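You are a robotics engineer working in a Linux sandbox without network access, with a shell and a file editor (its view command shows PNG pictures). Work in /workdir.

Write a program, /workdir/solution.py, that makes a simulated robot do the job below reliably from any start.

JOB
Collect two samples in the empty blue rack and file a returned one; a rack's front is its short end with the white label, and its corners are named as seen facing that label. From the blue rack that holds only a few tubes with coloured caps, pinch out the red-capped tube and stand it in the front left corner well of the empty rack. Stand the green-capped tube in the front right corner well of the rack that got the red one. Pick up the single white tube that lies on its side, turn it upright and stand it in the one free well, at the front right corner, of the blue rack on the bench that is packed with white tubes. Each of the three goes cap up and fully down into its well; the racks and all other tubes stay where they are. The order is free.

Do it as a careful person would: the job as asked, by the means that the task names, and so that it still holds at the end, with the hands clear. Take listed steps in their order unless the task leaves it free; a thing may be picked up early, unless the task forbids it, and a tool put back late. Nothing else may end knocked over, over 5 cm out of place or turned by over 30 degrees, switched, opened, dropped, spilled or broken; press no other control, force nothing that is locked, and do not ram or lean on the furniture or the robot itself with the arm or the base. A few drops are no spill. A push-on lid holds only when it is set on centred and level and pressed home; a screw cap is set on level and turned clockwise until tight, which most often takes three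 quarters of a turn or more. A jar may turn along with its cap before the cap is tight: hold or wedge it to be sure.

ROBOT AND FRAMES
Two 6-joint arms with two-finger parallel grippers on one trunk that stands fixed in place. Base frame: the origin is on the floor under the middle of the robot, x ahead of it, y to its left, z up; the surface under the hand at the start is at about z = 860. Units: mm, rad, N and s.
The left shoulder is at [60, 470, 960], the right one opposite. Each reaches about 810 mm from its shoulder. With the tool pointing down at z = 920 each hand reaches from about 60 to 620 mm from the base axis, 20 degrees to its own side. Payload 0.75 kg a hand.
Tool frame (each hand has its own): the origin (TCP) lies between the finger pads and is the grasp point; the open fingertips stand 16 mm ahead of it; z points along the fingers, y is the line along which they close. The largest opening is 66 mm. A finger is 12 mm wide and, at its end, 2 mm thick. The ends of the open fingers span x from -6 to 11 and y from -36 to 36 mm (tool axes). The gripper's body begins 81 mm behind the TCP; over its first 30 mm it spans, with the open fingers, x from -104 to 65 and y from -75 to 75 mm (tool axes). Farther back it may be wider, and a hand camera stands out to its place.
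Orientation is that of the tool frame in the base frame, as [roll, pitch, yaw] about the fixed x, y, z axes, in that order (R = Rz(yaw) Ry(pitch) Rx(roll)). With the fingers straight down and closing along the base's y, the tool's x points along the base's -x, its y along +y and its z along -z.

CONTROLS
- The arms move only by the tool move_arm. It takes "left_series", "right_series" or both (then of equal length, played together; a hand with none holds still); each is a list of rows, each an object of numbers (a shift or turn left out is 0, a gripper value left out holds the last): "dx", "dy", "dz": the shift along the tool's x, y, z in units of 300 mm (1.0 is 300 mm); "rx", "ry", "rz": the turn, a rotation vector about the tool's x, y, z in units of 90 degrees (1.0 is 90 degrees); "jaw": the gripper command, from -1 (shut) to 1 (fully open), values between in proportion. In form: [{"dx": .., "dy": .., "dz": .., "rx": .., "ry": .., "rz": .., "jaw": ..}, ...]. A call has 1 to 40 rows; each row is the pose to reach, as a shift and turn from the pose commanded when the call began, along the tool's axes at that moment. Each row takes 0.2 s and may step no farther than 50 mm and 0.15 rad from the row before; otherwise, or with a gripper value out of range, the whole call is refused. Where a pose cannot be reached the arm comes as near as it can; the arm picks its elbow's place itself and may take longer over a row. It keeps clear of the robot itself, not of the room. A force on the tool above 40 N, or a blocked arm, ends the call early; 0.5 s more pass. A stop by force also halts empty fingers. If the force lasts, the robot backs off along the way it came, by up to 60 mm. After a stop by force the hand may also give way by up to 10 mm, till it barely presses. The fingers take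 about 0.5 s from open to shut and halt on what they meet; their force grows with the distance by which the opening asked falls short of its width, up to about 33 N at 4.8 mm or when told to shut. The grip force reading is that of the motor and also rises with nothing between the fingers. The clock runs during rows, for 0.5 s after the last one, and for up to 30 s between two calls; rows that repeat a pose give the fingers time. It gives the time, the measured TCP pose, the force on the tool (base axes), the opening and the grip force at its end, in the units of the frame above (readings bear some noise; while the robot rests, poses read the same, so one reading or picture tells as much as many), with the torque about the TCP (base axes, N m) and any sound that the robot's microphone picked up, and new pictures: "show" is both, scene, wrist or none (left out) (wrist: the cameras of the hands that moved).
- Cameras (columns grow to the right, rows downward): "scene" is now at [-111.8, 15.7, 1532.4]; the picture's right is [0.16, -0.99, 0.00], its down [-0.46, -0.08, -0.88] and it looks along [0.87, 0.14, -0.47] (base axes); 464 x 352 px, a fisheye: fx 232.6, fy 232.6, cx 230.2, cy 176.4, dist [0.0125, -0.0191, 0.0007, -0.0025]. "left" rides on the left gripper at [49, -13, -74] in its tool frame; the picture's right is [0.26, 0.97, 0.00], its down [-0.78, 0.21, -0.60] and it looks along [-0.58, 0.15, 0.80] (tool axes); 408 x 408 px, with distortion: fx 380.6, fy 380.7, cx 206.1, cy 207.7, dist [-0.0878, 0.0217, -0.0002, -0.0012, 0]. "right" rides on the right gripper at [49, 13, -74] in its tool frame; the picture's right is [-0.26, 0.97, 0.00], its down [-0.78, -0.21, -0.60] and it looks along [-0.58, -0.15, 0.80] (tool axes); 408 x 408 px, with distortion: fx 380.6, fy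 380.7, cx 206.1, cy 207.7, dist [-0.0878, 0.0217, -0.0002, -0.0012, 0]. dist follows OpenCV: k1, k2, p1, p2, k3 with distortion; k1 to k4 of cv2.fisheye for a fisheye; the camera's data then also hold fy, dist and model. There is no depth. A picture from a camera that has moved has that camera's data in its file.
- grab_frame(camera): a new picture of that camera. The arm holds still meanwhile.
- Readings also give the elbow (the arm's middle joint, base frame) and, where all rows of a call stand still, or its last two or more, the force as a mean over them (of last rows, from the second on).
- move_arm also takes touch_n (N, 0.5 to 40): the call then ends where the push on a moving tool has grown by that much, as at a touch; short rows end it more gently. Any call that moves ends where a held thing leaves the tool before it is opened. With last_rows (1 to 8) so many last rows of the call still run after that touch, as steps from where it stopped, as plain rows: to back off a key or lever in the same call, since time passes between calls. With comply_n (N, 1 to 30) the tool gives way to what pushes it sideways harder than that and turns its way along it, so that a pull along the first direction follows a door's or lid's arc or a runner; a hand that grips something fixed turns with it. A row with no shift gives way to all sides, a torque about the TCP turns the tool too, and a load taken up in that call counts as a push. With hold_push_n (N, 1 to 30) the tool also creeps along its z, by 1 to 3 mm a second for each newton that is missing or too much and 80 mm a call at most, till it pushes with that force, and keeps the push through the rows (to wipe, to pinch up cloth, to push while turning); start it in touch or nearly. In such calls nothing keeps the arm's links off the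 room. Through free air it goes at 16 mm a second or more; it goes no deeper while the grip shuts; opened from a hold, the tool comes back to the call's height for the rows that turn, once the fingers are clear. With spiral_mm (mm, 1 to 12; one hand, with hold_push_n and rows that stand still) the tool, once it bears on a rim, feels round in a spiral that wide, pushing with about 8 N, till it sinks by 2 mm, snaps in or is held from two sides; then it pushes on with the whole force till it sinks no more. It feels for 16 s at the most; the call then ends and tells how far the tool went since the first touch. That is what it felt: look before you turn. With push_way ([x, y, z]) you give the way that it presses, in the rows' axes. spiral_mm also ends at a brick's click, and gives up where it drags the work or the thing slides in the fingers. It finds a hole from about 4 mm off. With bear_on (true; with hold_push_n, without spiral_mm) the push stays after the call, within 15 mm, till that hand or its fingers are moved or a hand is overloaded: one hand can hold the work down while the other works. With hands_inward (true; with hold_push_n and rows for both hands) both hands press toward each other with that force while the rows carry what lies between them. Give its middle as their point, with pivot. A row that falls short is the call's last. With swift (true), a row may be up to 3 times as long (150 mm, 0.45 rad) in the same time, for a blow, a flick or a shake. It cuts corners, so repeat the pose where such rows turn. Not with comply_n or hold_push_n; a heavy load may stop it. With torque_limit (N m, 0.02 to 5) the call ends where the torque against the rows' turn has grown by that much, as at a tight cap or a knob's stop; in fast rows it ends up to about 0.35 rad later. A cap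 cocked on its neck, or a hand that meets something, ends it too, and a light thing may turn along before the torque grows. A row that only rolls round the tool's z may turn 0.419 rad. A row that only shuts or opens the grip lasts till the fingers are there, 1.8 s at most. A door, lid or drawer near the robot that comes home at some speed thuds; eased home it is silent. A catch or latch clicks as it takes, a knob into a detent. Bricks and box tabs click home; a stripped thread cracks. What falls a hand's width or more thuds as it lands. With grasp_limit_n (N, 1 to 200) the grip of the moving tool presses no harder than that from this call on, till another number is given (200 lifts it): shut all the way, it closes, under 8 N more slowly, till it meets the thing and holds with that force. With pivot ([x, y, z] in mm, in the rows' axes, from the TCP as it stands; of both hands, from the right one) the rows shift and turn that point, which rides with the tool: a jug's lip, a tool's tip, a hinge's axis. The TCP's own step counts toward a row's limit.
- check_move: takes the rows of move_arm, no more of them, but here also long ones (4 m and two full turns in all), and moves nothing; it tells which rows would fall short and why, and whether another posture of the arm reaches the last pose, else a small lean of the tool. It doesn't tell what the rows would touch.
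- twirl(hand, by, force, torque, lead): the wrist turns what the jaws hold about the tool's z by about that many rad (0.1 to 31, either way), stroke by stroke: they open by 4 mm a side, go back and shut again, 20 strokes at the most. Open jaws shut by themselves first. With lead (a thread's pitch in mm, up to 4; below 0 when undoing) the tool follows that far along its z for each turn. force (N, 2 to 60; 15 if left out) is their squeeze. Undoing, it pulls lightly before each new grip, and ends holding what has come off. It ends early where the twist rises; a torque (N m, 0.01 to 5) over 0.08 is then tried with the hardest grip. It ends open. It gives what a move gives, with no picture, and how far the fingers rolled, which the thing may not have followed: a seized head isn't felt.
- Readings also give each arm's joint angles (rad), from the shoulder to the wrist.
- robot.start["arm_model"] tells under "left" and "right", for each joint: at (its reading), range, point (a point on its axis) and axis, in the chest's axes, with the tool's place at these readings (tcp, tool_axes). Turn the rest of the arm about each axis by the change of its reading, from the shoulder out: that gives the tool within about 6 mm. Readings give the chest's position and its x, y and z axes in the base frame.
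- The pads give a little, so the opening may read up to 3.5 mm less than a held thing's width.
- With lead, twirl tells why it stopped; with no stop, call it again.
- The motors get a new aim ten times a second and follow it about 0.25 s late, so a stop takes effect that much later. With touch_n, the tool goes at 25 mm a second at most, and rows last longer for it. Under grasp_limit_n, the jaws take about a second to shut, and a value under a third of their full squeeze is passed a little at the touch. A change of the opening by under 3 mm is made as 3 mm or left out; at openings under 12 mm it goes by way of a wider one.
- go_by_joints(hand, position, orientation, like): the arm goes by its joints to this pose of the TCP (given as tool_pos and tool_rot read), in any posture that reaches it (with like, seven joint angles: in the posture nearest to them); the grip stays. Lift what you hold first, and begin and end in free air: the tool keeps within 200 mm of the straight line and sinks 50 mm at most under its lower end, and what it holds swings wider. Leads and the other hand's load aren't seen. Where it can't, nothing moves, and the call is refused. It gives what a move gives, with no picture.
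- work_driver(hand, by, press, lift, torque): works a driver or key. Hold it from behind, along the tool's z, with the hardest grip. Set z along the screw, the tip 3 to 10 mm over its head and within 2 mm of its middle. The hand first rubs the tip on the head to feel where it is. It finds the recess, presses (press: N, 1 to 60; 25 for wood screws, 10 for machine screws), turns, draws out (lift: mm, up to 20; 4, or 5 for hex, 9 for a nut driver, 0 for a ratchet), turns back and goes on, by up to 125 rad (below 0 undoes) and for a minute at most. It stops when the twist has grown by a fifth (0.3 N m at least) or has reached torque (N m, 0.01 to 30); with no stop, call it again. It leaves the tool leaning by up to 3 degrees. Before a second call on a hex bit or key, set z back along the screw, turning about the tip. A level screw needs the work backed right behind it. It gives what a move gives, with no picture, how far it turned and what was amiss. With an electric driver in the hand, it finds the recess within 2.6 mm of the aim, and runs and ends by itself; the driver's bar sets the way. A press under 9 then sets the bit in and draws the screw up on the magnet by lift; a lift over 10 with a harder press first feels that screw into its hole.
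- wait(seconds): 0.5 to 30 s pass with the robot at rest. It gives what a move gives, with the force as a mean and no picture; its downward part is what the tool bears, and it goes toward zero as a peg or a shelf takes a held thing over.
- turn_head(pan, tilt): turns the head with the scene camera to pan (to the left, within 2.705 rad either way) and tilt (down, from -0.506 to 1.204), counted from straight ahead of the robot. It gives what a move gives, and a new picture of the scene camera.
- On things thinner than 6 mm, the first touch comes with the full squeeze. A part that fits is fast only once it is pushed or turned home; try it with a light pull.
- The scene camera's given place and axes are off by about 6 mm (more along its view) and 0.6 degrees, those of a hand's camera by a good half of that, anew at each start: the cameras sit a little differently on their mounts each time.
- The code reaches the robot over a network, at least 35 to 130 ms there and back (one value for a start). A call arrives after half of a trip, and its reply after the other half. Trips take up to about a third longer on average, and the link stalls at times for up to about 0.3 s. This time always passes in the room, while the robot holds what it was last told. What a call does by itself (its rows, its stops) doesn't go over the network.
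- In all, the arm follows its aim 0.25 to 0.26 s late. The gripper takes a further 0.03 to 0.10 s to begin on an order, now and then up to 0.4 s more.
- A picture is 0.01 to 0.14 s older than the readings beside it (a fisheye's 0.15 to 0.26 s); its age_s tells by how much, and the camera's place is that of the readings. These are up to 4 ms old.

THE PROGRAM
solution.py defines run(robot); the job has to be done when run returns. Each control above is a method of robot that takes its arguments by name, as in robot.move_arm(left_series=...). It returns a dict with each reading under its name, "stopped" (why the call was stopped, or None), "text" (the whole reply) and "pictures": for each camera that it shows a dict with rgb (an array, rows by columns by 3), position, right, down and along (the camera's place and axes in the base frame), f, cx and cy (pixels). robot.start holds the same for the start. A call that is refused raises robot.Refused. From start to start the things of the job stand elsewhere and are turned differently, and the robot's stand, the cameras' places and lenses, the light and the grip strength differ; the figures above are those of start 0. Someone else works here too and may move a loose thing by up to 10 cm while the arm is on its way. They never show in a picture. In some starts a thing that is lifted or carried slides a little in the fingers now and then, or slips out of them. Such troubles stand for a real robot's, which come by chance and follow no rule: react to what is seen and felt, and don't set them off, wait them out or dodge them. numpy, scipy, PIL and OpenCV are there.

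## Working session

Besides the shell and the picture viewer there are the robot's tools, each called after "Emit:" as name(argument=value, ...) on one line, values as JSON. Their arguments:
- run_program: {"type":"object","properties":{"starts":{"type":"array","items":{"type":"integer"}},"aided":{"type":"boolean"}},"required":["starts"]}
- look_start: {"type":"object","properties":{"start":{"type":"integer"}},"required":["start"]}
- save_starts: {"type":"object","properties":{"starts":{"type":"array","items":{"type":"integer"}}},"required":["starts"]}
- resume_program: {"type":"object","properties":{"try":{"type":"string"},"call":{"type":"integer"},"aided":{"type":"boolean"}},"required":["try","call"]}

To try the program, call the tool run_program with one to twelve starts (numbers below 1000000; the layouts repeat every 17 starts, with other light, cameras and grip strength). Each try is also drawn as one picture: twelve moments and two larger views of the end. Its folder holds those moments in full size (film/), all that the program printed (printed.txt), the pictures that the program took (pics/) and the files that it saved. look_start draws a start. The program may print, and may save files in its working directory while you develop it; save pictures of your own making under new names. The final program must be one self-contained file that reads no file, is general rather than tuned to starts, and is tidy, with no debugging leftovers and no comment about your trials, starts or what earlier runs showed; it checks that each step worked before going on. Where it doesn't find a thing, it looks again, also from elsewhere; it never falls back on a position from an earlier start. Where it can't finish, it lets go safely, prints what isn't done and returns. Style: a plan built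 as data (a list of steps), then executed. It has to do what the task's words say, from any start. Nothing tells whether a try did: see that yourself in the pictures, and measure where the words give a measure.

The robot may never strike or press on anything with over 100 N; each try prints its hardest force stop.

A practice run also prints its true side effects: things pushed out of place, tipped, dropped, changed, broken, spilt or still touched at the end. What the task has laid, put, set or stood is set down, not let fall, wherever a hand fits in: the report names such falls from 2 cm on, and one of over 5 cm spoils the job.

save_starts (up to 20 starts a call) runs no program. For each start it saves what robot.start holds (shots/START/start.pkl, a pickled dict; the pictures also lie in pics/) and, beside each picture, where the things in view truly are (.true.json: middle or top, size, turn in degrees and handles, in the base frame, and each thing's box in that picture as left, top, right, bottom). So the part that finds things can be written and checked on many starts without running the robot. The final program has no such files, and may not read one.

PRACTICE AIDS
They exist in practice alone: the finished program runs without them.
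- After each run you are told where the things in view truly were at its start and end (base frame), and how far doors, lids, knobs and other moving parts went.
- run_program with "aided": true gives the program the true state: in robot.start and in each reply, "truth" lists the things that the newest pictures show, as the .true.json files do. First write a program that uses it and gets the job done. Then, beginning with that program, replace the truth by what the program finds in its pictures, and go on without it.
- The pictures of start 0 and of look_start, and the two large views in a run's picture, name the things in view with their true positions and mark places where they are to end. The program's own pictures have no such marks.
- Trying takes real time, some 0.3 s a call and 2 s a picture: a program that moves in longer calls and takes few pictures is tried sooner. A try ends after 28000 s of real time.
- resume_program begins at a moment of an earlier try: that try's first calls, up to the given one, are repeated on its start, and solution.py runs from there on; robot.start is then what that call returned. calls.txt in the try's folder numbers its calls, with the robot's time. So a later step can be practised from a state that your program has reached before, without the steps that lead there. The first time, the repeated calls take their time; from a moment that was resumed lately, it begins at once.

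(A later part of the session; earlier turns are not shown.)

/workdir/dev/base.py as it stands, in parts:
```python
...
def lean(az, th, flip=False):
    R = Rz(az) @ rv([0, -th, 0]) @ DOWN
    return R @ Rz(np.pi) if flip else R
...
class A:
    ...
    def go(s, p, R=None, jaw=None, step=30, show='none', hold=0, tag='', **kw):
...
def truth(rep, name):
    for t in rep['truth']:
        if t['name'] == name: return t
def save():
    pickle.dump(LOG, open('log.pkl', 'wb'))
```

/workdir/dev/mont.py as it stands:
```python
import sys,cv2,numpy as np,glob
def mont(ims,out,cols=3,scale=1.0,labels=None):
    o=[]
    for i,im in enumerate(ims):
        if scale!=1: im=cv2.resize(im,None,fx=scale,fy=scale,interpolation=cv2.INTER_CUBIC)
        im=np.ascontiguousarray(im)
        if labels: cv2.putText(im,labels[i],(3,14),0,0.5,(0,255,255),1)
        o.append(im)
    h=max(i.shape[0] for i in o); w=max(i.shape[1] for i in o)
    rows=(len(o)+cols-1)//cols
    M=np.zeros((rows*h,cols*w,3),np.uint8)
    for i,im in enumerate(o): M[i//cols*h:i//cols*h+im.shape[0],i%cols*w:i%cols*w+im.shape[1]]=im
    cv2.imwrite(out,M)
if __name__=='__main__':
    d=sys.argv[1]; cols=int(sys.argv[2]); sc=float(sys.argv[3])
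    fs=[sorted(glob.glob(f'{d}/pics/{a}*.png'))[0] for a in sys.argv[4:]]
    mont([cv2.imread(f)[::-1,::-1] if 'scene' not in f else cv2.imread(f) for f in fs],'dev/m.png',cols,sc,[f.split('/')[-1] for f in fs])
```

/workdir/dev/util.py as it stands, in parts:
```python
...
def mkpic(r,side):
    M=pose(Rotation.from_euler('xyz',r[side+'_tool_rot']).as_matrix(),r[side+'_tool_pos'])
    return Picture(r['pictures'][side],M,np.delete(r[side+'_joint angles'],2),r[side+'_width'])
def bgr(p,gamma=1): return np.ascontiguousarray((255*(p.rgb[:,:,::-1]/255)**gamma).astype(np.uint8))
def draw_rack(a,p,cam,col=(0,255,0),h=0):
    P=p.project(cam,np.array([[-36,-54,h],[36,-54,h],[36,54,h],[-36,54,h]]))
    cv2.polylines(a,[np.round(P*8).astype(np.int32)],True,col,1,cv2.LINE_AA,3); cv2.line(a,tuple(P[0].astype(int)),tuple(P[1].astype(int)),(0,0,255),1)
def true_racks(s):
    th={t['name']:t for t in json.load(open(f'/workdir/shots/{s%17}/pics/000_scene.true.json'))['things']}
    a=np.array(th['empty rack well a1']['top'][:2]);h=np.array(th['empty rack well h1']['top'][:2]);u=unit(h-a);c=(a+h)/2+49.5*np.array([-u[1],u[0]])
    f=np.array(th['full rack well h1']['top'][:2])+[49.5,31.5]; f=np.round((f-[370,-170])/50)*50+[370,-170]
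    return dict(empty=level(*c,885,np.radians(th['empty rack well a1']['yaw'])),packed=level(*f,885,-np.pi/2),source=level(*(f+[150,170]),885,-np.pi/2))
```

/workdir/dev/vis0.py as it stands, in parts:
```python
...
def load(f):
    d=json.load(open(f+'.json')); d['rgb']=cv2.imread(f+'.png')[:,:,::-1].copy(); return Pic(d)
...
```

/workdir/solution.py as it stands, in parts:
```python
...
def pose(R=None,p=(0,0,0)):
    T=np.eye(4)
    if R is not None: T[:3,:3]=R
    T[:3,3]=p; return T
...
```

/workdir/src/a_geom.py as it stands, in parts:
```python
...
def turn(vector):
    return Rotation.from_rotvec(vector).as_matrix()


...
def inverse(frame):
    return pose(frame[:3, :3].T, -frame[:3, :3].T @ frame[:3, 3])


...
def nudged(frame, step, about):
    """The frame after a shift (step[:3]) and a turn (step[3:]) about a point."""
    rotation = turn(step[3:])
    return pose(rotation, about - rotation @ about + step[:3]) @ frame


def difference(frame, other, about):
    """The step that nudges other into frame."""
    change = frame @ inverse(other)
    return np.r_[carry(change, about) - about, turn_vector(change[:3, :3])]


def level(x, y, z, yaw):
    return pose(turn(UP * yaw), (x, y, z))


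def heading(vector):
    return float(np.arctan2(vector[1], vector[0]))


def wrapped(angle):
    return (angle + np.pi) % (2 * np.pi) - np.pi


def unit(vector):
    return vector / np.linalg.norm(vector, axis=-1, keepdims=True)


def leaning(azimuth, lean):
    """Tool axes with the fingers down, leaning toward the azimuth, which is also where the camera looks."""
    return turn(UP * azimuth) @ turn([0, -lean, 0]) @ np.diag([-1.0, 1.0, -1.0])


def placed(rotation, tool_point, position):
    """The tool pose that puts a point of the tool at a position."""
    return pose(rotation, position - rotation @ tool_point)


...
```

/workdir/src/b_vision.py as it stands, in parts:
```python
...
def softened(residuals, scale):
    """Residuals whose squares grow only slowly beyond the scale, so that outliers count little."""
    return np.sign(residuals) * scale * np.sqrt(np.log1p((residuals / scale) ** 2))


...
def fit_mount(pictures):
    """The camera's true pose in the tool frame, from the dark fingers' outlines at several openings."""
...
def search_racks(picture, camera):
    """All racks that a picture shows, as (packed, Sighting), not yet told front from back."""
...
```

```bash
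cd /workdir; cat > src/c_arm.py <<'E'
# ---------------------------------------------------------------- the arms

class Chain:
    """An arm's kinematics. Its joints are waist, shoulder, elbow (0 when straight), forearm roll, wrist and hand roll."""

    def __init__(self, start, side):
        model = start["arm_model"][side]
        shoulder, elbow, wrist = (np.array(model["point"][k], float) for k in (1, 3, 5))
        self.shoulder = shoulder @ np.array(start["chest axes"], float) + start["chest position"]
        self.upper, self.fore, self.hand = np.linalg.norm([elbow - shoulder, wrist - elbow, model["tcp"] - wrist], axis=1)

    def links(self, joints):
        """The frames after each joint and that of the tool."""
        frame, frames = pose(None, self.shoulder), []
        for angle, about_z, length in zip(joints, (1, 0, 0, 1, 0, 1), (0, 0, self.upper, self.fore, 0, 0)):
            c, s = np.cos(angle), np.sin(angle)
            rotation = [[c, -s, 0], [s, c, 0], [0, 0, 1]] if about_z else [[c, 0, s], [0, 1, 0], [-s, 0, c]]
            frame = frame @ pose(rotation, (0, 0, length))
            frames.append(frame)
        return frames + [frame @ pose(None, (0, 0, self.hand))]

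    def tool(self, joints):
        return self.links(joints)[-1]

    def joints(self, tool):
        """Out of reach, the elbow comes out as 0."""
        span = tool[:3, 3] - self.hand * tool[:3, 2] - self.shoulder
        elbow = np.arccos(np.clip((span @ span - self.upper ** 2 - self.fore ** 2) / (2 * self.upper * self.fore), -1, 1))
        shoulder = (np.arctan2(np.hypot(*span[:2]), span[2])
                    - np.arctan2(self.fore * np.sin(elbow), self.upper + self.fore * np.cos(elbow)))
        wrist = (turn(UP * heading(span)) @ turn([0, shoulder + elbow, 0])).T @ tool[:3, :3]
        return np.array([heading(span), shoulder, elbow, np.arctan2(wrist[1, 2], wrist[0, 2]),
                         np.arccos(np.clip(wrist[2, 2], -1, 1)), np.arctan2(wrist[2, 1], -wrist[2, 0])])
E
cat > dev/e6.py <<'E'
import io,contextlib
def run(robot):
  with contextlib.redirect_stdout(io.StringIO()):
    arms = dict(left=A(robot, 'left'), right=A(robot, 'right'))
    rng=np.random.default_rng(1)
    arms['left'].go([430, 280, 1000], lean(np.radians(-25),np.radians(12)))
    arms['right'].go([480, -330, 1000], lean(np.radians(20),np.radians(12)))
    for a in arms.values():
        for j in (0.6,0,-0.6):
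            a.go(a.p,jaw=j,hold=3,show='wrist',tag='f')
        a.go(a.p,jaw=1)
    f=np.array(truth(robot.start,'full rack well h1')['top'][:2])+[49.5,31.5] if truth(robot.start,'full rack well h1') else None
    a1=truth(robot.start,'empty rack well a1'); y=np.radians(a1['yaw'])
    e=np.array(a1['top'][:2])+31.5*np.array([np.cos(y),np.sin(y)])+49.5*np.array([-np.sin(y),np.cos(y)])
    if f is None:
        g=truth(robot.start,'green capped tube'); f=np.array(g['centre'][:2])+[49.5,31.5]-[150,170]
    for side,a in arms.items():
        K=Chain(robot.start,side); home=(a.p.copy(),a.R.copy())
        for c in ([e,f+[150,170]] if side=='left' else [f,e,f+[150,170]]):
            n=0
            for _ in range(400):
                rad=heading(c-K.shoulder[:2])
                az=rad+rng.uniform(-1.7,1.7); le=rng.uniform(-0.25,0.4); dist=rng.uniform(170,260)
                R=turn(UP*rad)@turn([0,-rng.uniform(0,0.3),0])@turn(UP*-rad)@leaning(az,le)
                gaze=unit(np.array([-0.42,0.08*(1 if side=='left' else -1),0.9]))
                if (R@gaze)[2]>-0.66: continue
                T=placed(R,np.array([49,0,-74])+gaze*dist,np.r_[c,885])
                q=K.joints(T)
                if T[2,3]<965 or q[2]<0.8 or q[4]>2.05 or abs(q[5])>2.2: continue
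                a.go(T[:3,3],R,show='wrist',tag='v'); n+=1
                if n==(8 if side=='left' else 6): break
        a.go(*home)
    save()
E
cat > dev/mk.sh <<'E'
#!/bin/bash
cd /workdir; cat src/[a-y]_*.py "$@" > solution.py; python3 -m py_compile solution.py
E
chmod +x dev/mk.sh; dev/mk.sh dev/base.py dev/e6.py; python3 - <<'E'
exec(open('/workdir/dev/util.py').read())
for s in range(17):
    st=pickle.load(open(f'shots/{s}/start.pkl','rb'))
    th={t['name'] for f in glob.glob(f'shots/{s}/pics/*.true.json') for t in json.load(open(f))['things']}
    K=Chain(st,'left'); p=mkpic(st,'left'); q=K.joints(p.reading)
    print(s,[n for n in ('full rack well h1','empty rack well a1','green capped tube') if n not in th],(q-p.joints).round(3),np.abs(K.tool(q)-p.reading).max().round(4))
E
```

```text
0 [] [-1.75  0.2  -0.2  -0.   -0.   -1.75] 0.0
1 ['green capped tube'] [-1.77  0.2  -0.2   0.   -0.   -1.77] 0.0
2 [] [-1.43  0.19 -0.2  -0.    0.   -1.43] 0.0
3 [] [-1.8  0.2 -0.2  0.  -0.  -1.8] 0.0
4 ['green capped tube'] [-2.14  0.2  -0.2  -0.   -0.   -2.14] 0.0
5 [] [-2.08  0.19 -0.19  0.   -0.   -2.08] 0.0
6 [] [-2.08  0.2  -0.2  -0.    0.   -2.08] 0.0
7 ['green capped tube'] [-1.78  0.2  -0.2   0.   -0.   -1.77] 0.0
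8 [] [-1.82  0.2  -0.2  -0.   -0.   -1.82] 0.0
9 [] [-1.41  0.2  -0.2   0.   -0.   -1.4 ] 0.0
10 [] [-2.11  0.2  -0.2  -0.    0.   -2.11] 0.0
11 ['green capped tube'] [-1.    0.19 -0.2  -0.   -0.   -1.  ] 0.0
12 ['green capped tube'] [ 1.17  0.2  -0.2  -0.   -0.    1.17] 0.0
13 [] [-2.14  0.19 -0.2  -0.   -0.   -2.13] 0.0
14 [] [-1.75  0.2  -0.2  -0.   -0.   -1.74] 0.0
15 [] [-1.76  0.2  -0.2   0.01  0.   -1.76] 0.0
16 [] [-2.08  0.2  -0.2  -0.   -0.   -2.08] 0.0
```

Emit:
run_program(starts=[0,2,3,5], aided=true)

```text
start 0: the program ran to its end; ended at 79 s after 32 calls; force stops 0; side effects: none; picture: runs/009_start0/film.png
truly, at the start (base frame, mm): empty rack well a1 top [410.0, 57.0, 862.0], turned 170.0 degrees; green capped tube middle [520.0, -31.0, 881.0], turned -90.0 degrees; empty rack well h1 top [348.0, 68.0, 862.0], turned 170.0 degrees; stray tube middle [410.0, 179.0, 864.0], turned -90.0 degrees; full rack well h1 top [370.0, -201.0, 862.0], turned -90.0 degrees; sample tube middle [371.0, -139.0, 883.0], turned 135.0 degrees; sample tube middle [371.0, -148.0, 883.0], turned 90.0 degrees; sample tube middle [380.0, -138.0, 883.0], turned 180.0 degrees; sample tube middle [370.0, -157.0, 883.0], turned 0.0 degrees; sample tube middle [379.0, -148.0, 883.0], turned 45.0 degrees; sample tube middle [371.0, -166.0, 883.0], turned 135.0 degrees; sample tube middle [388.0, -138.0, 883.0], turned -90.0 degrees; sample tube middle [379.0, -157.0, 883.0], turned 45.0 degrees; sample tube middle [388.0, -147.0, 883.0], turned -45.0 degrees; sample tube middle [380.0, -166.0, 883.0], turned 135.0 degrees; sample tube middle [370.0, -175.0, 883.0], turned 0.0 degrees
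truly, at the end (base frame, mm): empty rack well a1 top [410.0, 57.0, 862.0], turned 170.0 degrees; empty rack well h1 top [348.0, 68.0, 862.0], turned 170.0 degrees; full rack well h1 top [370.0, -201.0, 862.0], turned -90.0 degrees; sample tube middle [434.0, -202.0, 883.0], turned 90.0 degrees; sample tube middle [425.0, -202.0, 883.0], turned 90.0 degrees; sample tube middle [416.0, -201.0, 883.0], turned 180.0 degrees; sample tube middle [434.0, -193.0, 883.0], turned 135.0 degrees; sample tube middle [406.0, -201.0, 883.0], turned -45.0 degrees; sample tube middle [424.0, -193.0, 883.0], turned 0.0 degrees; sample tube middle [415.0, -192.0, 883.0], turned -45.0 degrees; sample tube middle [397.0, -202.0, 883.0], turned 0.0 degrees; sample tube middle [433.0, -184.0, 883.0], turned 45.0 degrees; sample tube middle [406.0, -192.0, 883.0], turned -90.0 degrees; sample tube middle [424.0, -184.0, 883.0], turned 0.0 degrees; sample tube middle [388.0, -201.0, 883.0], turned -90.0 degrees; sample tube middle [415.0, -184.0, 883.0], turned 90.0 degrees
truly, parts that move: clear key slides from 0 (shut) to 2 (open) mm: -0 at the start, -0 to -0 on the way, -0 at the end; scanner hood turns from 0 (shut) to 100 (open) degrees: -0 at the start, -0 to -0 on the way, -0 at the end; covers drawer slides from 0 (shut) to 380 (open) mm: 0 at the start, 0 to 0 on the way, 0 at the end; picker guard slides from 0 (shut) to 300 (open) mm: 0 at the start, 0 to 0 on the way, 0 at the end

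start 2: the program ran to its end; ended at 103 s after 46 calls; force stops 0; side effects: none; picture: runs/009_start2/film.png
truly, at the start (base frame, mm): empty rack well a1 top [396.0, 6.0, 862.0], turned 113.0 degrees; green capped tube middle [470.0, -31.0, 881.0], turned -90.0 degrees; empty rack well h1 top [371.0, 63.0, 862.0], turned 113.0 degrees; stray tube middle [360.0, 179.0, 864.0], turned -90.0 degrees; full rack well h1 top [320.0, -201.0, 862.0], turned -90.0 degrees; sample tube middle [321.0, -139.0, 883.0], turned 135.0 degrees; sample tube middle [321.0, -148.0, 883.0], turned 90.0 degrees; sample tube middle [330.0, -138.0, 883.0], turned 180.0 degrees; sample tube middle [320.0, -157.0, 883.0], turned 0.0 degrees; sample tube middle [329.0, -148.0, 883.0], turned 45.0 degrees; sample tube middle [338.0, -138.0, 883.0], turned -90.0 degrees; sample tube middle [321.0, -166.0, 883.0], turned 135.0 degrees; sample tube middle [329.0, -157.0, 883.0], turned 45.0 degrees; sample tube middle [338.0, -147.0, 883.0], turned -45.0 degrees; sample tube middle [330.0, -166.0, 883.0], turned 135.0 degrees; sample tube middle [320.0, -175.0, 883.0], turned 0.0 degrees
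truly, at the end (base frame, mm): red capped tube middle [470.0, 32.0, 881.0], turned -90.0 degrees; empty rack well a1 top [396.0, 6.0, 862.0], turned 113.0 degrees; green capped tube middle [470.0, -31.0, 881.0], turned -90.0 degrees; empty rack well h1 top [371.0, 63.0, 862.0], turned 113.0 degrees; full rack well h1 top [320.0, -201.0, 862.0], turned -90.0 degrees; tube reader middle [600.0, 240.0, 891.0], turned -90.0 degrees; full rack middle [370.0, -170.0, 872.0], turned -90.0 degrees; scanner hood middle [621.0, 450.0, 973.0], turned to -0.0 degrees (shut 0.0, open 100.0); tube cap middle [470.0, 32.0, 902.0], turned -90.0 degrees; rack scanner middle [620.0, 450.0, 902.0], turned -90.0 degrees; tube cap middle [515.0, 32.0, 902.0], turned -90.0 degrees; orange capped tube middle [515.0, 32.0, 881.0], turned -90.0 degrees; tube cap middle [470.0, -4.0, 902.0], turned -90.0 degrees; empty tube rack middle [338.0, 15.0, 872.0], turned 113.0 degrees; tube cap middle [470.0, -31.0, 902.0], turned -90.0 degrees; yellow capped tube middle [470.0, -4.0, 881.0], turned -90.0 degrees
truly, parts that move: clear key slides from 0 (shut) to 2 (open) mm: -0 at the start, -0 to -0 on the way, -0 at the end; scan key slides from 0 (shut) to 2 (open) mm: -0 at the start, -0 to -0 on the way, -0 at the end; scanner hood turns from 0 (shut) to 100 (open) degrees: -0 at the start, -0 to -0 on the way, -0 at the end; covers drawer slides from 0 (shut) to 380 (open) mm: 0 at the start, 0 to 0 on the way, 0 at the end; picker guard slides from 0 (shut) to 300 (open) mm: 0 at the start, 0 to 0 on the way, 0 at the end

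start 3: the program ran to its end; ended at 71 s after 32 calls; force stops 0; side effects: none; picture: runs/009_start3/film.png
truly, at the start (base frame, mm): red capped tube middle [520.0, 32.0, 881.0], turned -90.0 degrees; empty rack well a1 top [431.0, -47.0, 862.0], turned 72.0 degrees; green capped tube middle [520.0, -31.0, 881.0], turned -90.0 degrees; empty rack well h1 top [450.0, 13.0, 862.0], turned 72.0 degrees; stray tube middle [410.0, 179.0, 864.0], turned -90.0 degrees; full rack well h1 top [370.0, -201.0, 862.0], turned -90.0 degrees; sample tube middle [371.0, -139.0, 883.0], turned 135.0 degrees; sample tube middle [371.0, -148.0, 883.0], turned 90.0 degrees; sample tube middle [370.0, -157.0, 883.0], turned 0.0 degrees; sample tube middle [371.0, -166.0, 883.0], turned 135.0 degrees; sample tube middle [370.0, -175.0, 883.0], turned 0.0 degrees; sample tube middle [380.0, -138.0, 883.0], turned 180.0 degrees; sample tube middle [379.0, -148.0, 883.0], turned 45.0 degrees; sample tube middle [379.0, -157.0, 883.0], turned 45.0 degrees; sample tube middle [371.0, -183.0, 883.0], turned 180.0 degrees; sample tube middle [380.0, -166.0, 883.0], turned 135.0 degrees
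truly, at the end (base frame, mm): empty rack well a1 top [431.0, -47.0, 862.0], turned 72.0 degrees; empty rack well h1 top [450.0, 13.0, 862.0], turned 72.0 degrees; full rack well h1 top [370.0, -201.0, 862.0], turned -90.0 degrees; sample tube middle [425.0, -202.0, 883.0], turned 90.0 degrees; sample tube middle [416.0, -201.0, 883.0], turned 180.0 degrees; sample tube middle [406.0, -201.0, 883.0], turned -45.0 degrees; sample tube middle [424.0, -193.0, 883.0], turned 0.0 degrees; sample tube middle [415.0, -192.0, 883.0], turned -45.0 degrees; sample tube middle [397.0, -202.0, 883.0], turned 0.0 degrees; sample tube middle [406.0, -192.0, 883.0], turned -90.0 degrees; sample tube middle [424.0, -184.0, 883.0], turned 0.0 degrees; sample tube middle [388.0, -201.0, 883.0], turned -90.0 degrees; sample tube middle [415.0, -184.0, 883.0], turned 90.0 degrees; sample tube middle [397.0, -193.0, 883.0], turned 0.0 degrees; sample tube middle [379.0, -201.0, 883.0], turned -45.0 degrees; sample tube middle [407.0, -183.0, 883.0], turned -90.0 degrees
truly, parts that move: clear key slides from 0 (shut) to 2 (open) mm: -0 at the start, -0 to -0 on the way, -0 at the end; scanner hood turns from 0 (shut) to 100 (open) degrees: -0 at the start, -0 to -0 on the way, -0 at the end; covers drawer slides from 0 (shut) to 380 (open) mm: 0 at the start, 0 to 0 on the way, 0 at the end; picker guard slides from 0 (shut) to 300 (open) mm: 0 at the start, 0 to 0 on the way, 0 at the end

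start 5: the program ran to its end; ended at 103 s after 46 calls; force stops 0; side effects: none; picture: runs/009_start5/film.png
truly, at the start (base frame, mm): red capped tube middle [470.0, 32.0, 881.0], turned -90.0 degrees; empty rack well a1 top [386.0, -2.0, 862.0], turned 100.0 degrees; green capped tube middle [470.0, -31.0, 881.0], turned -90.0 degrees; empty rack well h1 top [375.0, 60.0, 862.0], turned 100.0 degrees; stray tube middle [360.0, 179.0, 864.0], turned -90.0 degrees; full rack well h1 top [320.0, -201.0, 862.0], turned -90.0 degrees; sample tube middle [321.0, -139.0, 883.0], turned 135.0 degrees; sample tube middle [321.0, -148.0, 883.0], turned 90.0 degrees; sample tube middle [320.0, -157.0, 883.0], turned 0.0 degrees; sample tube middle [330.0, -138.0, 883.0], turned 180.0 degrees; sample tube middle [321.0, -166.0, 883.0], turned 135.0 degrees; sample tube middle [329.0, -148.0, 883.0], turned 45.0 degrees; sample tube middle [329.0, -157.0, 883.0], turned 45.0 degrees; sample tube middle [320.0, -175.0, 883.0], turned 0.0 degrees; sample tube middle [338.0, -138.0, 883.0], turned -90.0 degrees; sample tube middle [330.0, -166.0, 883.0], turned 135.0 degrees
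truly, at the end (base frame, mm): red capped tube middle [470.0, 32.0, 881.0], turned -90.0 degrees; empty rack well a1 top [386.0, -2.0, 862.0], turned 100.0 degrees; green capped tube middle [470.0, -31.0, 881.0], turned -90.0 degrees; empty rack well h1 top [375.0, 60.0, 862.0], turned 100.0 degrees; full rack well h1 top [320.0, -201.0, 862.0], turned -90.0 degrees; tube reader middle [600.0, 240.0, 891.0], turned -90.0 degrees; full rack middle [370.0, -170.0, 872.0], turned -90.0 degrees; scanner hood middle [621.0, 450.0, 973.0], turned to -0.0 degrees (shut 0.0, open 100.0); tube cap middle [470.0, 32.0, 902.0], turned -90.0 degrees; rack scanner middle [620.0, 450.0, 902.0], turned -90.0 degrees; tube cap middle [515.0, 32.0, 902.0], turned -90.0 degrees; orange capped tube middle [515.0, 32.0, 881.0], turned -90.0 degrees; tube cap middle [470.0, -4.0, 902.0], turned -90.0 degrees; empty tube rack middle [332.0, 20.0, 872.0], turned 100.0 degrees; tube cap middle [470.0, -31.0, 902.0], turned -90.0 degrees; covers drawer middle [365.0, 300.0, 696.0], slid to 0.0 (shut 0.0, open 380.0)
truly, parts that move: clear key slides from 0 (shut) to 2 (open) mm: -0 at the start, -0 to -0 on the way, -0 at the end; scanner hood turns from 0 (shut) to 100 (open) degrees: -0 at the start, -0 to -0 on the way, -0 at the end; covers drawer slides from 0 (shut) to 380 (open) mm: 0 at the start, 0 to 0 on the way, 0 at the end; picker guard slides from 0 (shut) to 300 (open) mm: 0 at the start, 0 to 0 on the way, 0 at the end; tube count dial turns from 0 (shut) to 150 (open) degrees: 0 at the start, 0 to 0 on the way, 0 at the end; scan key slides from 0 (shut) to 2 (open) mm: -0 at the start, -0 to -0 on the way, -0 at the end
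```

```bash
cd /workdir; cat > dev/t9.py <<'E'
exec(open('/workdir/dev/util.py').read())
data={}
for s in (0,2,3,5):
    L=pickle.load(open(f'runs/009_start{s}/log.pkl','rb')); st=pickle.load(open(f'shots/{s}/start.pkl','rb')); TR=true_racks(s); ims=[]
    for side in('left','right'):
        K=Chain(st,side)
        t0=time.time(); mount,qual=fit_mount([mkpic(l['reply'],side) for l in L if l['side']==side and l['tag']=='f'])
        print(s,side,'mount',qual,round(time.time()-t0,1))
        obs=[]
        for l in L:
            if l['side']!=side or l['tag']!='v': continue
            p=mkpic(l['reply'],side); cam=p.reading@mount; a=bgr(p); out=[]
            for packed,g in search_racks(p,cam):
                W=cam@inverse(g.camera); n=min(TR,key=lambda k:np.linalg.norm(TR[k][:2,3]-W[:2,3]))
                if abs(wrapped(heading(W[:,0])-heading(TR[n][:,0])))>np.pi/2: g.camera=level(0,0,0,np.pi)@g.camera
                true=TR[n]@g.camera@inverse(mount); d=difference(true,p.reading,p.reading[:3,3])
                out.append(f'{n[:3]}{"" if packed==(n=="packed") else "!!"} n{g.marks} m{g.margin:.0f} d{d[:3].round(1)} {np.degrees(d[3:]).round(1)}')
                draw_rack(a,p,g.camera,h=19*packed)
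                if g.margin>3 and g.marks>30: obs.append((n,K.joints(p.reading),g.camera,g.marks,K.joints(pose(l['cmd'][1],l['cmd'][0]))))
            if s==2: print(K.joints(p.reading),out)
            ims.append(a[::-1,::-1])
        data[s,side]=(K.__dict__,mount,obs,TR)
    mont(ims,f'dev/m{s}.png',7,0.55)
pickle.dump(data,open('dev/post.pkl','wb'))
E
python3 dev/t9.py
```

```text
0 left mount 0.9857142857142858 0.6
0 right mount 0.9666666666666667 0.6
2 left mount 0.9333333333333332 0.6
[-0.97  0.43  1.2  -0.02  1.37  0.68] ['emp n77 m15 d[-0.7 -4.2 -1.8] [-0.3 -1.1 -2.1]', 'pac n89 m11 d[-0.7 -4.5 -2.7] [-0.4 -1.1 -1.9]']
[-0.9   0.39  1.5  -0.22  0.95  0.81] ['emp n77 m13 d[-0.7 -3.6 -1. ] [-0.2 -1.7 -2. ]', 'pac n51 m2 d[-0.3 -3.6 -1.6] [-0.2 -1.6 -1.9]']
[-0.96  0.64  1.01 -0.02  1.4   1.29] ['emp n77 m13 d[-1.3 -4.4 -2.5] [-0.4 -0.9 -2.2]', 'pac n33 m5 d[-1.1 -4.1 -2.6] [-0.4 -1.  -2. ]']
[-1.08  0.51  1.21 -0.03  1.19 -0.89] ['emp n77 m15 d[-1.1 -4.3 -2.2] [-0.5 -1.5 -2.2]', 'sou n65 m6 d[-0.9 -4.2 -3.1] [-0.5 -1.7 -2. ]']
[-0.72  0.57  1.17 -0.4   1.33  1.54] ['emp n77 m15 d[-0.5 -3.5 -2.4] [-0.6 -1.6 -1.6]', 'pac n39 m4 d[-0.1 -2.4 -1.7] [-0.4 -1.3 -1.4]']
[-1.22  0.36  1.45  0.24  1.03 -0.78] ['emp n77 m15 d[-2.3 -4.6 -1.7] [-0.2 -1.4 -2.5]', 'sou n49 m3 d[-2.3 -5.5 -3.3] [-0.2 -1.6 -2.1]']
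[-1.18  0.53  1.15  0.13  1.21 -1.33] ['emp n77 m15 d[-1.6 -4.3 -2.8] [-0.1 -1.5 -2.4]', 'sou n60 m3 d[-2.2 -4.2 -2.4] [-0.1 -1.5 -2.2]']
[-0.84  0.59  1.16 -0.27  1.28  1.29] ['emp n77 m15 d[-0.7 -3.8 -2.1] [-0.5 -1.5 -1.8]', 'pac n57 m5 d[-0.7 -3.2 -1.7] [-0.4 -1.4 -1.6]']
[-0.92  0.67  0.96  0.14  1.12 -0.45] ['sou n70 m7 d[-1.7 -3.9 -0.8] [ 0.1 -1.6 -2.1]']
[-0.8   0.75  0.88 -0.03  1.14  0.21] ['sou n71 m6 d[-0.8 -3.6 -0.5] [ 0.  -1.7 -1.9]']
[-0.63  0.67  0.98 -0.23  1.17  1.04] ['sou n75 m5 d[-0.4 -3.  -0.4] [-0.  -1.8 -1.6]', 'pac n30 m3 d[-0.6 -2.9 -0.6] [-0.1 -1.8 -1.5]']
[-0.74  0.78  0.84 -0.09  1.18  0.73] ['sou n71 m5 d[-0.7 -2.3  0. ] [-0.  -1.5 -1.9]']
[-0.67  0.77  0.83 -0.14  1.25  1.15] ['sou n74 m5 d[-0.4 -3.3 -1. ] [-0.  -1.4 -1.7]', 'pac n68 m5 d[-0.3 -3.3 -0.8] [-0.  -1.4 -1.7]']
[-0.77  0.77  0.89 -0.07  1.13  0.35] ['sou n69 m7 d[-0.6 -3.1 -0.8] [ 0.  -1.7 -1.9]']
[-0.8   0.72  0.87 -0.02  1.27  0.14] ['sou n71 m7 d[-0.6 -4.2 -1. ] [-0.1 -1.6 -1.9]']
[-0.9   0.65  0.98  0.08  1.17 -0.45] ['sou n70 m7 d[-1.4 -4.1 -1.1] [ 0.  -1.7 -2. ]']
2 right mount 0.9761904761904763 0.6
[ 0.37  0.48  1.26  0.37  1.51 -2.14] ['emp n55 m5 d[-1.6 -0.4 -3.7] [-2.4 -1.6 -0. ]']
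[ 0.76  0.25  1.45 -0.    1.45 -0.45] ['pac n95 m10 d[ 2.8  2.3 -0.8] [-1.1 -2.5  0.7]', 'emp n61 m7 d[2.  1.7 1.3] [-1.5 -2.4  0.5]', 'sou n61 m5 d[3.  1.4 0.7] [-1.3 -2.3  0.8]']
[0.87 0.25 1.38 0.05 1.33 1.45] ['pac n95 m14 d[ 2.3  2.  -0.7] [-0.9 -2.3  0.4]']
[ 0.95  0.03  1.78 -0.1   1.05  0.68] ['pac n95 m14 d[2.4 4.  0.4] [-0.6 -2.6  0.9]', 'sou n48 m3 d[2.8 3.4 1.9] [-0.8 -2.3  1. ]']
[ 0.76  0.2   1.64 -0.05  1.12 -1.1 ] ['pac n93 m6 d[1.8 3.5 0.2] [-1.  -2.2  1. ]', 'emp n76 m14 d[0.4 3.  1.4] [-1.3 -2.3  0.6]']
[ 0.79  0.19  1.71  0.01  1.05 -0.08] ['pac n90 m10 d[ 1.8  3.3 -0.2] [-1.  -2.3  1.1]', 'sou n53 m6 d[1.3 2.6 1.1] [-1.2 -2.2  1.1]']
[ 1.04  0.53  1.15 -0.12  1.19 -1.49] ['emp n77 m15 d[0.  4.6 2. ] [-0.6 -2.4  0.3]']
[1.12 0.59 0.94 0.06 1.43 0.89] ['emp n77 m15 d[1.1 4.5 0.3] [-0.5 -2.5 -0.2]', 'sou n64 m6 d[0.1 4.5 1.7] [-0.4 -2.4  0.1]']
[ 1.17  0.59  1.16 -0.12  1.14  0.77] ['emp n77 m15 d[0.1 5.3 2.3] [-0.1 -2.3  0.4]', 'sou n59 m1 d[-0.1  5.3  2.9] [-0.1 -2.2  0.7]']
[ 1.04  0.62  0.99 -0.05  1.4  -0.91] ['emp n77 m15 d[0.6 4.4 0.9] [-0.5 -2.6  0.1]']
[ 1.12  0.52  1.11 -0.26  1.3  -1.33] ['emp n77 m15 d[0.4 5.6 3. ] [-0.3 -2.4  0.3]']
[ 1.11  0.6   0.96 -0.02  1.46  0.17] ['emp n77 m15 d[1.  4.6 0.6] [-0.5 -2.7  0.1]']
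[ 0.73  0.73  0.85  0.07  1.25 -0.81] ['sou n70 m2 d[-0.8  4.1  0.6] [-1.4 -2.2  0.1]']
[ 0.73  0.67  0.92  0.09  1.26 -0.5 ] ['sou n70 m5 d[ 0.2  3.9 -0. ] [-1.3 -2.2  0.3]']
[ 0.74  0.64  1.05  0.09  1.08 -0.55] ['sou n67 m3 d[-0.6  4.6  0.6] [-1.4 -2.2  0.4]']
[ 0.78  0.71  0.96  0.06  1.08 -0.31] ['sou n69 m5 d[-0.9  4.8  0.4] [-1.2 -2.3  0.5]']
[ 0.79  0.69  0.96  0.05  1.17 -0.2 ] ['sou n71 m7 d[-0.3  4.8 -0.2] [-1.3 -2.3  0.4]']
[ 0.62  0.69  0.9   0.24  1.24 -1.08] ['sou n72 m2 d[-0.5  3.7 -1.6] [-1.6 -1.9  0. ]']
3 left mount 0.9428571428571427 0.6
3 right mount 0.9476190476190477 0.7
5 left mount 0.9333333333333332 0.6
5 right mount 0.9714285714285715 0.7
```

View /workdir/dev/m2.png

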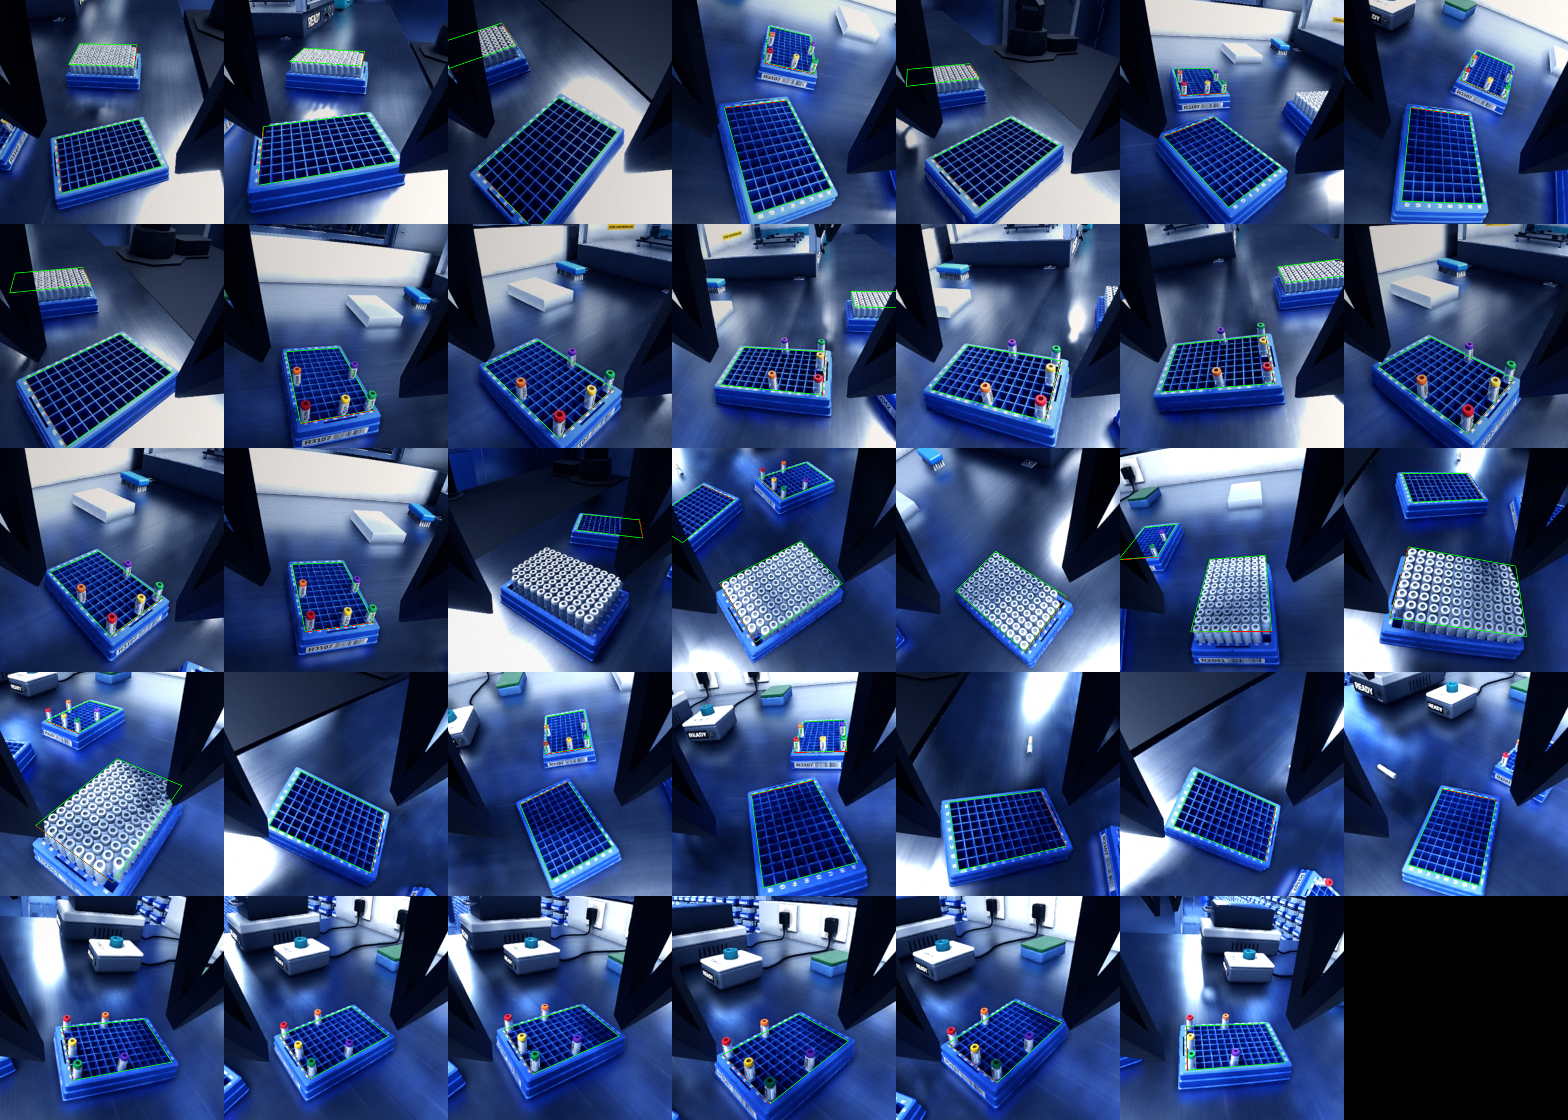

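```bash
cd /workdir; cat > dev/t10.py <<'E'
exec(open('/workdir/dev/util.py').read())
data=pickle.load(open('dev/post.pkl','rb'))
def model(K,q,x,use):
    F=K.links(q); tool=F[-1]; 
    # gravity lever of the outer arm about each joint
    ax=[F[k][:3,2 if z else 1] for k,z in enumerate((1,0,0,1,0,1))]
    com=[(F[1][:3,3]+F[2][:3,3])/2,(F[2][:3,3]+F[3][:3,3])/2,(F[4][:3,3]+tool[:3,3])/2]; m=[0.8,0.7,0.9]
    tq=np.array([sum(mm*np.cross(c-F[k][:3,3],-UP)@ax[k] for c,mm in zip(com[(0,0,1,2,2,2)[k]:],m[(0,0,1,2,2,2)[k]:])) for k in range(6)])/500
    dq=x[:6]+(x[6:12]*tq if 'sag' in use else 0)
    T=K.tool(q+dq)
    if 'base' in use: T=nudged(T,np.r_[x[12:15]*100,x[15:18]],K.shoulder)
    if 'mount' in use: T=T@pose(turn(x[21:24]),x[18:21]*100)
    return T
for use in ((),('sag',),('mount',),('base',),('sag','mount'),('sag','mount','base')):
  print(use)
  for (s,side),(kd,mount,obs,TR) in data.items():
    K=Chain.__new__(Chain);K.__dict__.update(kd)
    def res(x,raw=False):
        r=[]
        for n,q,cam,marks,qc in obs:
            i=list(TR).index(n); R=nudged(TR[n],np.r_[x[24+3*i:26+3*i]*100,0,0,0,x[26+3*i]],TR[n][:3,3])
            r.append(difference(R@cam,model(K,q,x,use)@mount,R[:3,3]))
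        r=np.array(r)
        if raw: return r
        return np.r_[softened((r/[0.5,0.5,0.5,0.005,0.005,0.003]).ravel(),2),x[:24]/0.05,x[24:]/0.004]
    x=least_squares(res,np.zeros(33),method='lm').x; r=res(x,True)
    print(' ',s,side[0],len(obs),'rms',(1.48*np.median(np.abs(r),0)*[1,1,1,1e3,1e3,1e3]).round(1),'dq',(x[:6]*1e3).round(0),*([(x[6:12]*1e3).round(0)] if 'sag' in use else []),*([(x[12:18]*[100,100,100,1e3,1e3,1e3]).round(0)] if 'base' in use else []),*([(x[18:24]*[100,100,100,1e3,1e3,1e3]).round(1)] if 'mount' in use else []))
E
python3 dev/t10.py
```

```text
()
  0 l 10 rms [0.2 0.2 0.3 1.7 1.  0.9] dq [ 23.  -8.   7. -60.  -0.   0.]
  0 r 16 rms [0.5 0.3 1.1 3.3 5.2 2. ] dq [ -2. -18.  28.  35. -49.  -3.]
  2 l 23 rms [0.5 0.4 0.5 1.4 3.5 1.1] dq [ -8.  -1.   9.   8. -24.  32.]
  2 r 21 rms [0.4 0.3 0.6 3.4 1.8 2.4] dq [ 20.   0.   1. -46. -17.  12.]
  3 l 13 rms [0.3 0.3 0.2 1.4 1.1 1.4] dq [ -6.  -7.  13.   2. -24. -51.]
  3 r 13 rms [0.4 0.6 0.5 1.9 4.  1.4] dq [ 13.  24. -31. -56.  39. -15.]
  5 l 23 rms [0.4 0.6 0.5 4.3 3.7 1.2] dq [-17.  11. -13.  51.   9.  11.]
  5 r 25 rms [0.4 0.9 0.7 2.2 1.8 1.6] dq [ -4. -18.  21.  40. -44.   1.]
('sag',)
  0 l 10 rms [0.2 0.2 0.2 1.6 0.8 0.7] dq [ 23. -10.   1. -60.  -0.   0.] [  0.   2.   8.  -7. -15.   0.]
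  0 r 16 rms [0.5 0.3 0.4 2.9 5.5 2. ] dq [ -3. -34.  30.  36. -49.  -4.] [  0.  12.   0.   6. -38.   0.]
  2 l 23 rms [0.4 0.4 0.3 1.3 3.4 0.9] dq [ -8.   5.   9.   9. -24.  32.] [  0.  -4.  -1. -40. -11.   0.]
  2 r 21 rms [0.4 0.3 0.4 3.4 1.8 2.3] dq [ 20.   3.  -2. -45. -16.  12.] [ 0. -2.  3. 21.  7.  0.]
  3 l 13 rms [0.2 0.3 0.3 1.5 1.1 1.6] dq [ -6. -10.   9.   2. -23. -51.] [  0.   2.   5.  15. -17.   0.]
  3 r 13 rms [0.5 0.3 0.1 2.2 3.9 1.7] dq [ 12.  41. -40. -55.  40. -16.] [  0. -10.   6. -49.  49.   0.]
  5 l 23 rms [0.3 0.4 0.4 4.  3.1 0.8] dq [-17.  22. -28.  53.   9.  10.] [  0.  -7.  18. -65.   3.   0.]
  5 r 25 rms [0.4 1.  0.3 2.4 1.8 2. ] dq [ -5. -23.   8.  41. -43.   0.] [  0.   3.  20.  72. -31.   0.]
('mount',)
  0 l 10 rms [0.1 0.3 0.3 1.  0.4 0.9] dq [ 23.  -7.   7. -60.  -0.   0.] [-0.1 -0.1 -0.1 -0.1 -0.8  0. ]
  0 r 16 rms [0.5 0.3 1.  2.4 5.  3.1] dq [ -3. -12.  26.  35. -50.  -1.] [ 0.4  0.4 -2.   2.4 -3.5 -1.3]
  2 l 23 rms [0.2 0.4 0.5 1.3 3.  0.9] dq [ -7.  -2.  11.   8. -26.  16.] [-0.5 -0.2  0.   0.3 -1.4 15.8]
  2 r 21 rms [0.3 0.3 0.5 3.3 1.1 2.3] dq [ 20.  -1.   2. -45. -17.   6.] [-0.5  0.1  0.2  0.3  0.9  6.2]
  3 l 13 rms [0.3 0.3 0.3 1.2 1.3 1.4] dq [ -6.  -6.  13.   2. -25. -26.] [ -0.1  -0.3  -0.7  -0.5   0.1 -25.8]
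  3 r 13 rms [0.3 0.6 0.5 4.  2.5 1.4] dq [ 14.  20. -26. -59.  36.  -5.] [-1.1  0.1  0.8 -4.7  2.6 -5.2]
  5 l 23 rms [0.3 0.3 0.3 2.2 3.2 0.7] dq [-16.   8. -10.  50.   9.   6.] [-1.   0.1  0.9 -3.   1.6  6.3]
  5 r 25 rms [0.5 1.  0.3 1.9 1.9 1.7] dq [ -5. -14.  21.  39. -46.   1.] [ 0.5  0.8 -1.6 -0.7 -1.3  0.7]
('base',)
  0 l 10 rms [0.2 0.2 0.2 0.7 0.7 1.2] dq [ 12.   2.   3. -60.   1.   1.] [-1.  0. -0. -6. -4. 12.]
  0 r 16 rms [0.5 0.3 0.3 1.3 3.1 1.4] dq [ -5.   9.  10.  42. -46. -12.] [ -5.  -2.   0.   4. -14.  -5.]
  2 l 23 rms [0.3 0.3 0.4 1.7 3.6 1. ] dq [ -0.  11.   9.   5. -23.  36.] [ -3.  -3.  -1.  -8. -12.  -0.]
  2 r 21 rms [0.3 0.3 0.4 3.6 2.  2.2] dq [  8.  -7.   4. -46. -16.  11.] [-1.  3. -0. -3.  4.  8.]
  3 l 13 rms [0.2 0.3 0.2 1.1 0.9 1.7] dq [ -0.  -2.   7.   1. -23. -46.] [-3. -1.  1.  2. -0. -0.]
  3 r 13 rms [0.4 0.3 0.2 1.9 2.7 1. ] dq [  8.   5.  -5. -52.  36.  -9.] [ 6.  4. -2. -0. -4.  8.]
  5 l 23 rms [0.2 0.3 0.3 2.2 2.  0.9] dq [-7.  1.  1. 49.  8. 15.] [ 2. -4. -1.  1. -4. -7.]
  5 r 25 rms [0.3 0.2 0.3 1.7 1.2 2. ] dq [ -6.  -9.   4.  38. -38.  -3.] [-6. -0. -1.  1.  4. -6.]
('sag', 'mount')
  0 l 10 rms [0.1 0.2 0.2 1.4 0.6 0.9] dq [ 23. -10.  -1. -60.  -0.   0.] [ 0.  2. 11.  4. -9.  0.] [-0.1 -0.1  0.   0.  -0.8  0.1]
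  0 r 16 rms [0.5 0.3 0.4 1.7 4.8 2.5] dq [ -3. -30.  29.  36. -49.  -2.] [  0.  11.   0.   1. -47.   0.] [ 0.2  0.4 -0.8  2.1 -1.5 -1.6]
  2 l 23 rms [0.2 0.4 0.3 1.7 2.8 1.1] dq [ -8.  11.  -1.   9. -25.  15.] [  0.  -6.  13. -29. -13.   0.] [-0.4 -0.3 -1.2 -0.  -2.5 15.4]
  2 r 21 rms [0.4 0.2 0.4 2.7 1.5 2.1] dq [ 20.  -0.   1. -45. -14.   6.] [ 0. -1. -2. 38. 32.  0.] [-0.3  0.1  1.2  0.8  0.3  5.9]
  3 l 13 rms [0.2 0.3 0.3 1.5 1.2 1.5] dq [ -6.  -9.   7.   2. -24. -26.] [  0.   2.   8.  13. -18.   0.] [ -0.1  -0.2  -0.5  -0.5  -0.1 -25.8]
  3 r 13 rms [0.3 0.2 0.2 2.3 3.  1.5] dq [ 12.  34. -48. -54.  43.  -7.] [  0.  -8.  19. -44.  51.   0.] [-0.8  0.4  1.8  0.1  1.1 -7.3]
  5 l 23 rms [0.2 0.3 0.2 1.6 2.  0.7] dq [-16.  18. -11.  51.   8.   6.] [  0.  -4.   0. -33.   6.   0.] [-0.9 -0.  -0.1 -3.6  1.3  6. ]
  5 r 25 rms [0.3 0.7 0.3 2.2 1.7 1.8] dq [ -5. -21.   6.  41. -43.   1.] [  0.   2.  22.  61. -40.   0.] [ 0.3  0.8 -0.3  0.5  0.1  0.7]
('sag', 'mount', 'base')
  0 l 10 rms [0.2 0.1 0.2 0.8 1.  0.9] dq [ 11.   5.  -5. -59.  -0.  -1.] [ 0.  0. 10.  7. -1.  0.] [-0.  1. -0. -8. -6. 11.] [-0.3 -0.1  0.1 -0.2  0.5 -0.7]
  0 r 16 rms [0.2 0.2 0.3 1.2 2.2 1.6] dq [ -4.   0.  18.  43. -45.  -4.] [  0.   1.  -8.  -0. -36.   0.] [ -4.  -2.  -1.  -1. -12.  -4.] [-0.2  0.1 -1.1 -1.1 -1.5 -4.4]
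  2 l 23 rms [0.3 0.3 0.2 1.4 1.4 1.1] dq [ -1.  15.  -1.   4. -23.  17.] [  0.  -2.   3. -17.  -5.   0.] [ -3.  -0.  -1.  -2. -10.  -1.] [-0.6 -0.1 -0.7  2.7 -1.7 16.8]
  2 r 21 rms [0.2 0.2 0.3 2.8 1.  1.6] dq [  7.  -5.  -4. -46. -16.   5.] [ 0. -1. 10. 42. 29.  0.] [-2.  3.  1. -2.  3.  7.] [-0.2  0.1  1.5  1.1 -0.5  5.3]
  3 l 13 rms [0.1 0.2 0.2 1.2 0.9 1.4] dq [ -0.  -2.  13.  -0. -24. -23.] [ 0.  2. -7.  3. -2.  0.] [-3. -0.  1.  0. -4. -0.] [ -0.2   0.1  -0.3   1.1   0.5 -23.4]
  3 r 13 rms [0.2 0.2 0.2 1.7 1.4 1.5] dq [  8.  10.  14. -49.  35.  -4.] [  0.  -3. -27.  -9.  26.   0.] [ 6.  2. -1. -4. -7.  8.] [-0.5  0.2  1.5 -2.7 -0.1 -4.2]
  5 l 23 rms [0.2 0.2 0.2 0.9 1.5 0.7] dq [-8.  2.  2. 49.  6.  7.] [ 0.  0. -2. -9.  3.  0.] [ 2. -2.  0.  1. -2. -8.] [-0.4 -0.1  0.5 -3.   0.2  7.2]
  5 r 25 rms [0.3 0.2 0.3 1.8 1.3 1.6] dq [ -6.  -1.  -9.  38. -40.  -1.] [ 0. -2. 18. 16. -3.  0.] [-7. -1.  1.  5.  2. -6.] [-0.4  0.2  1.3  0.4  1.4 -1.4]
```

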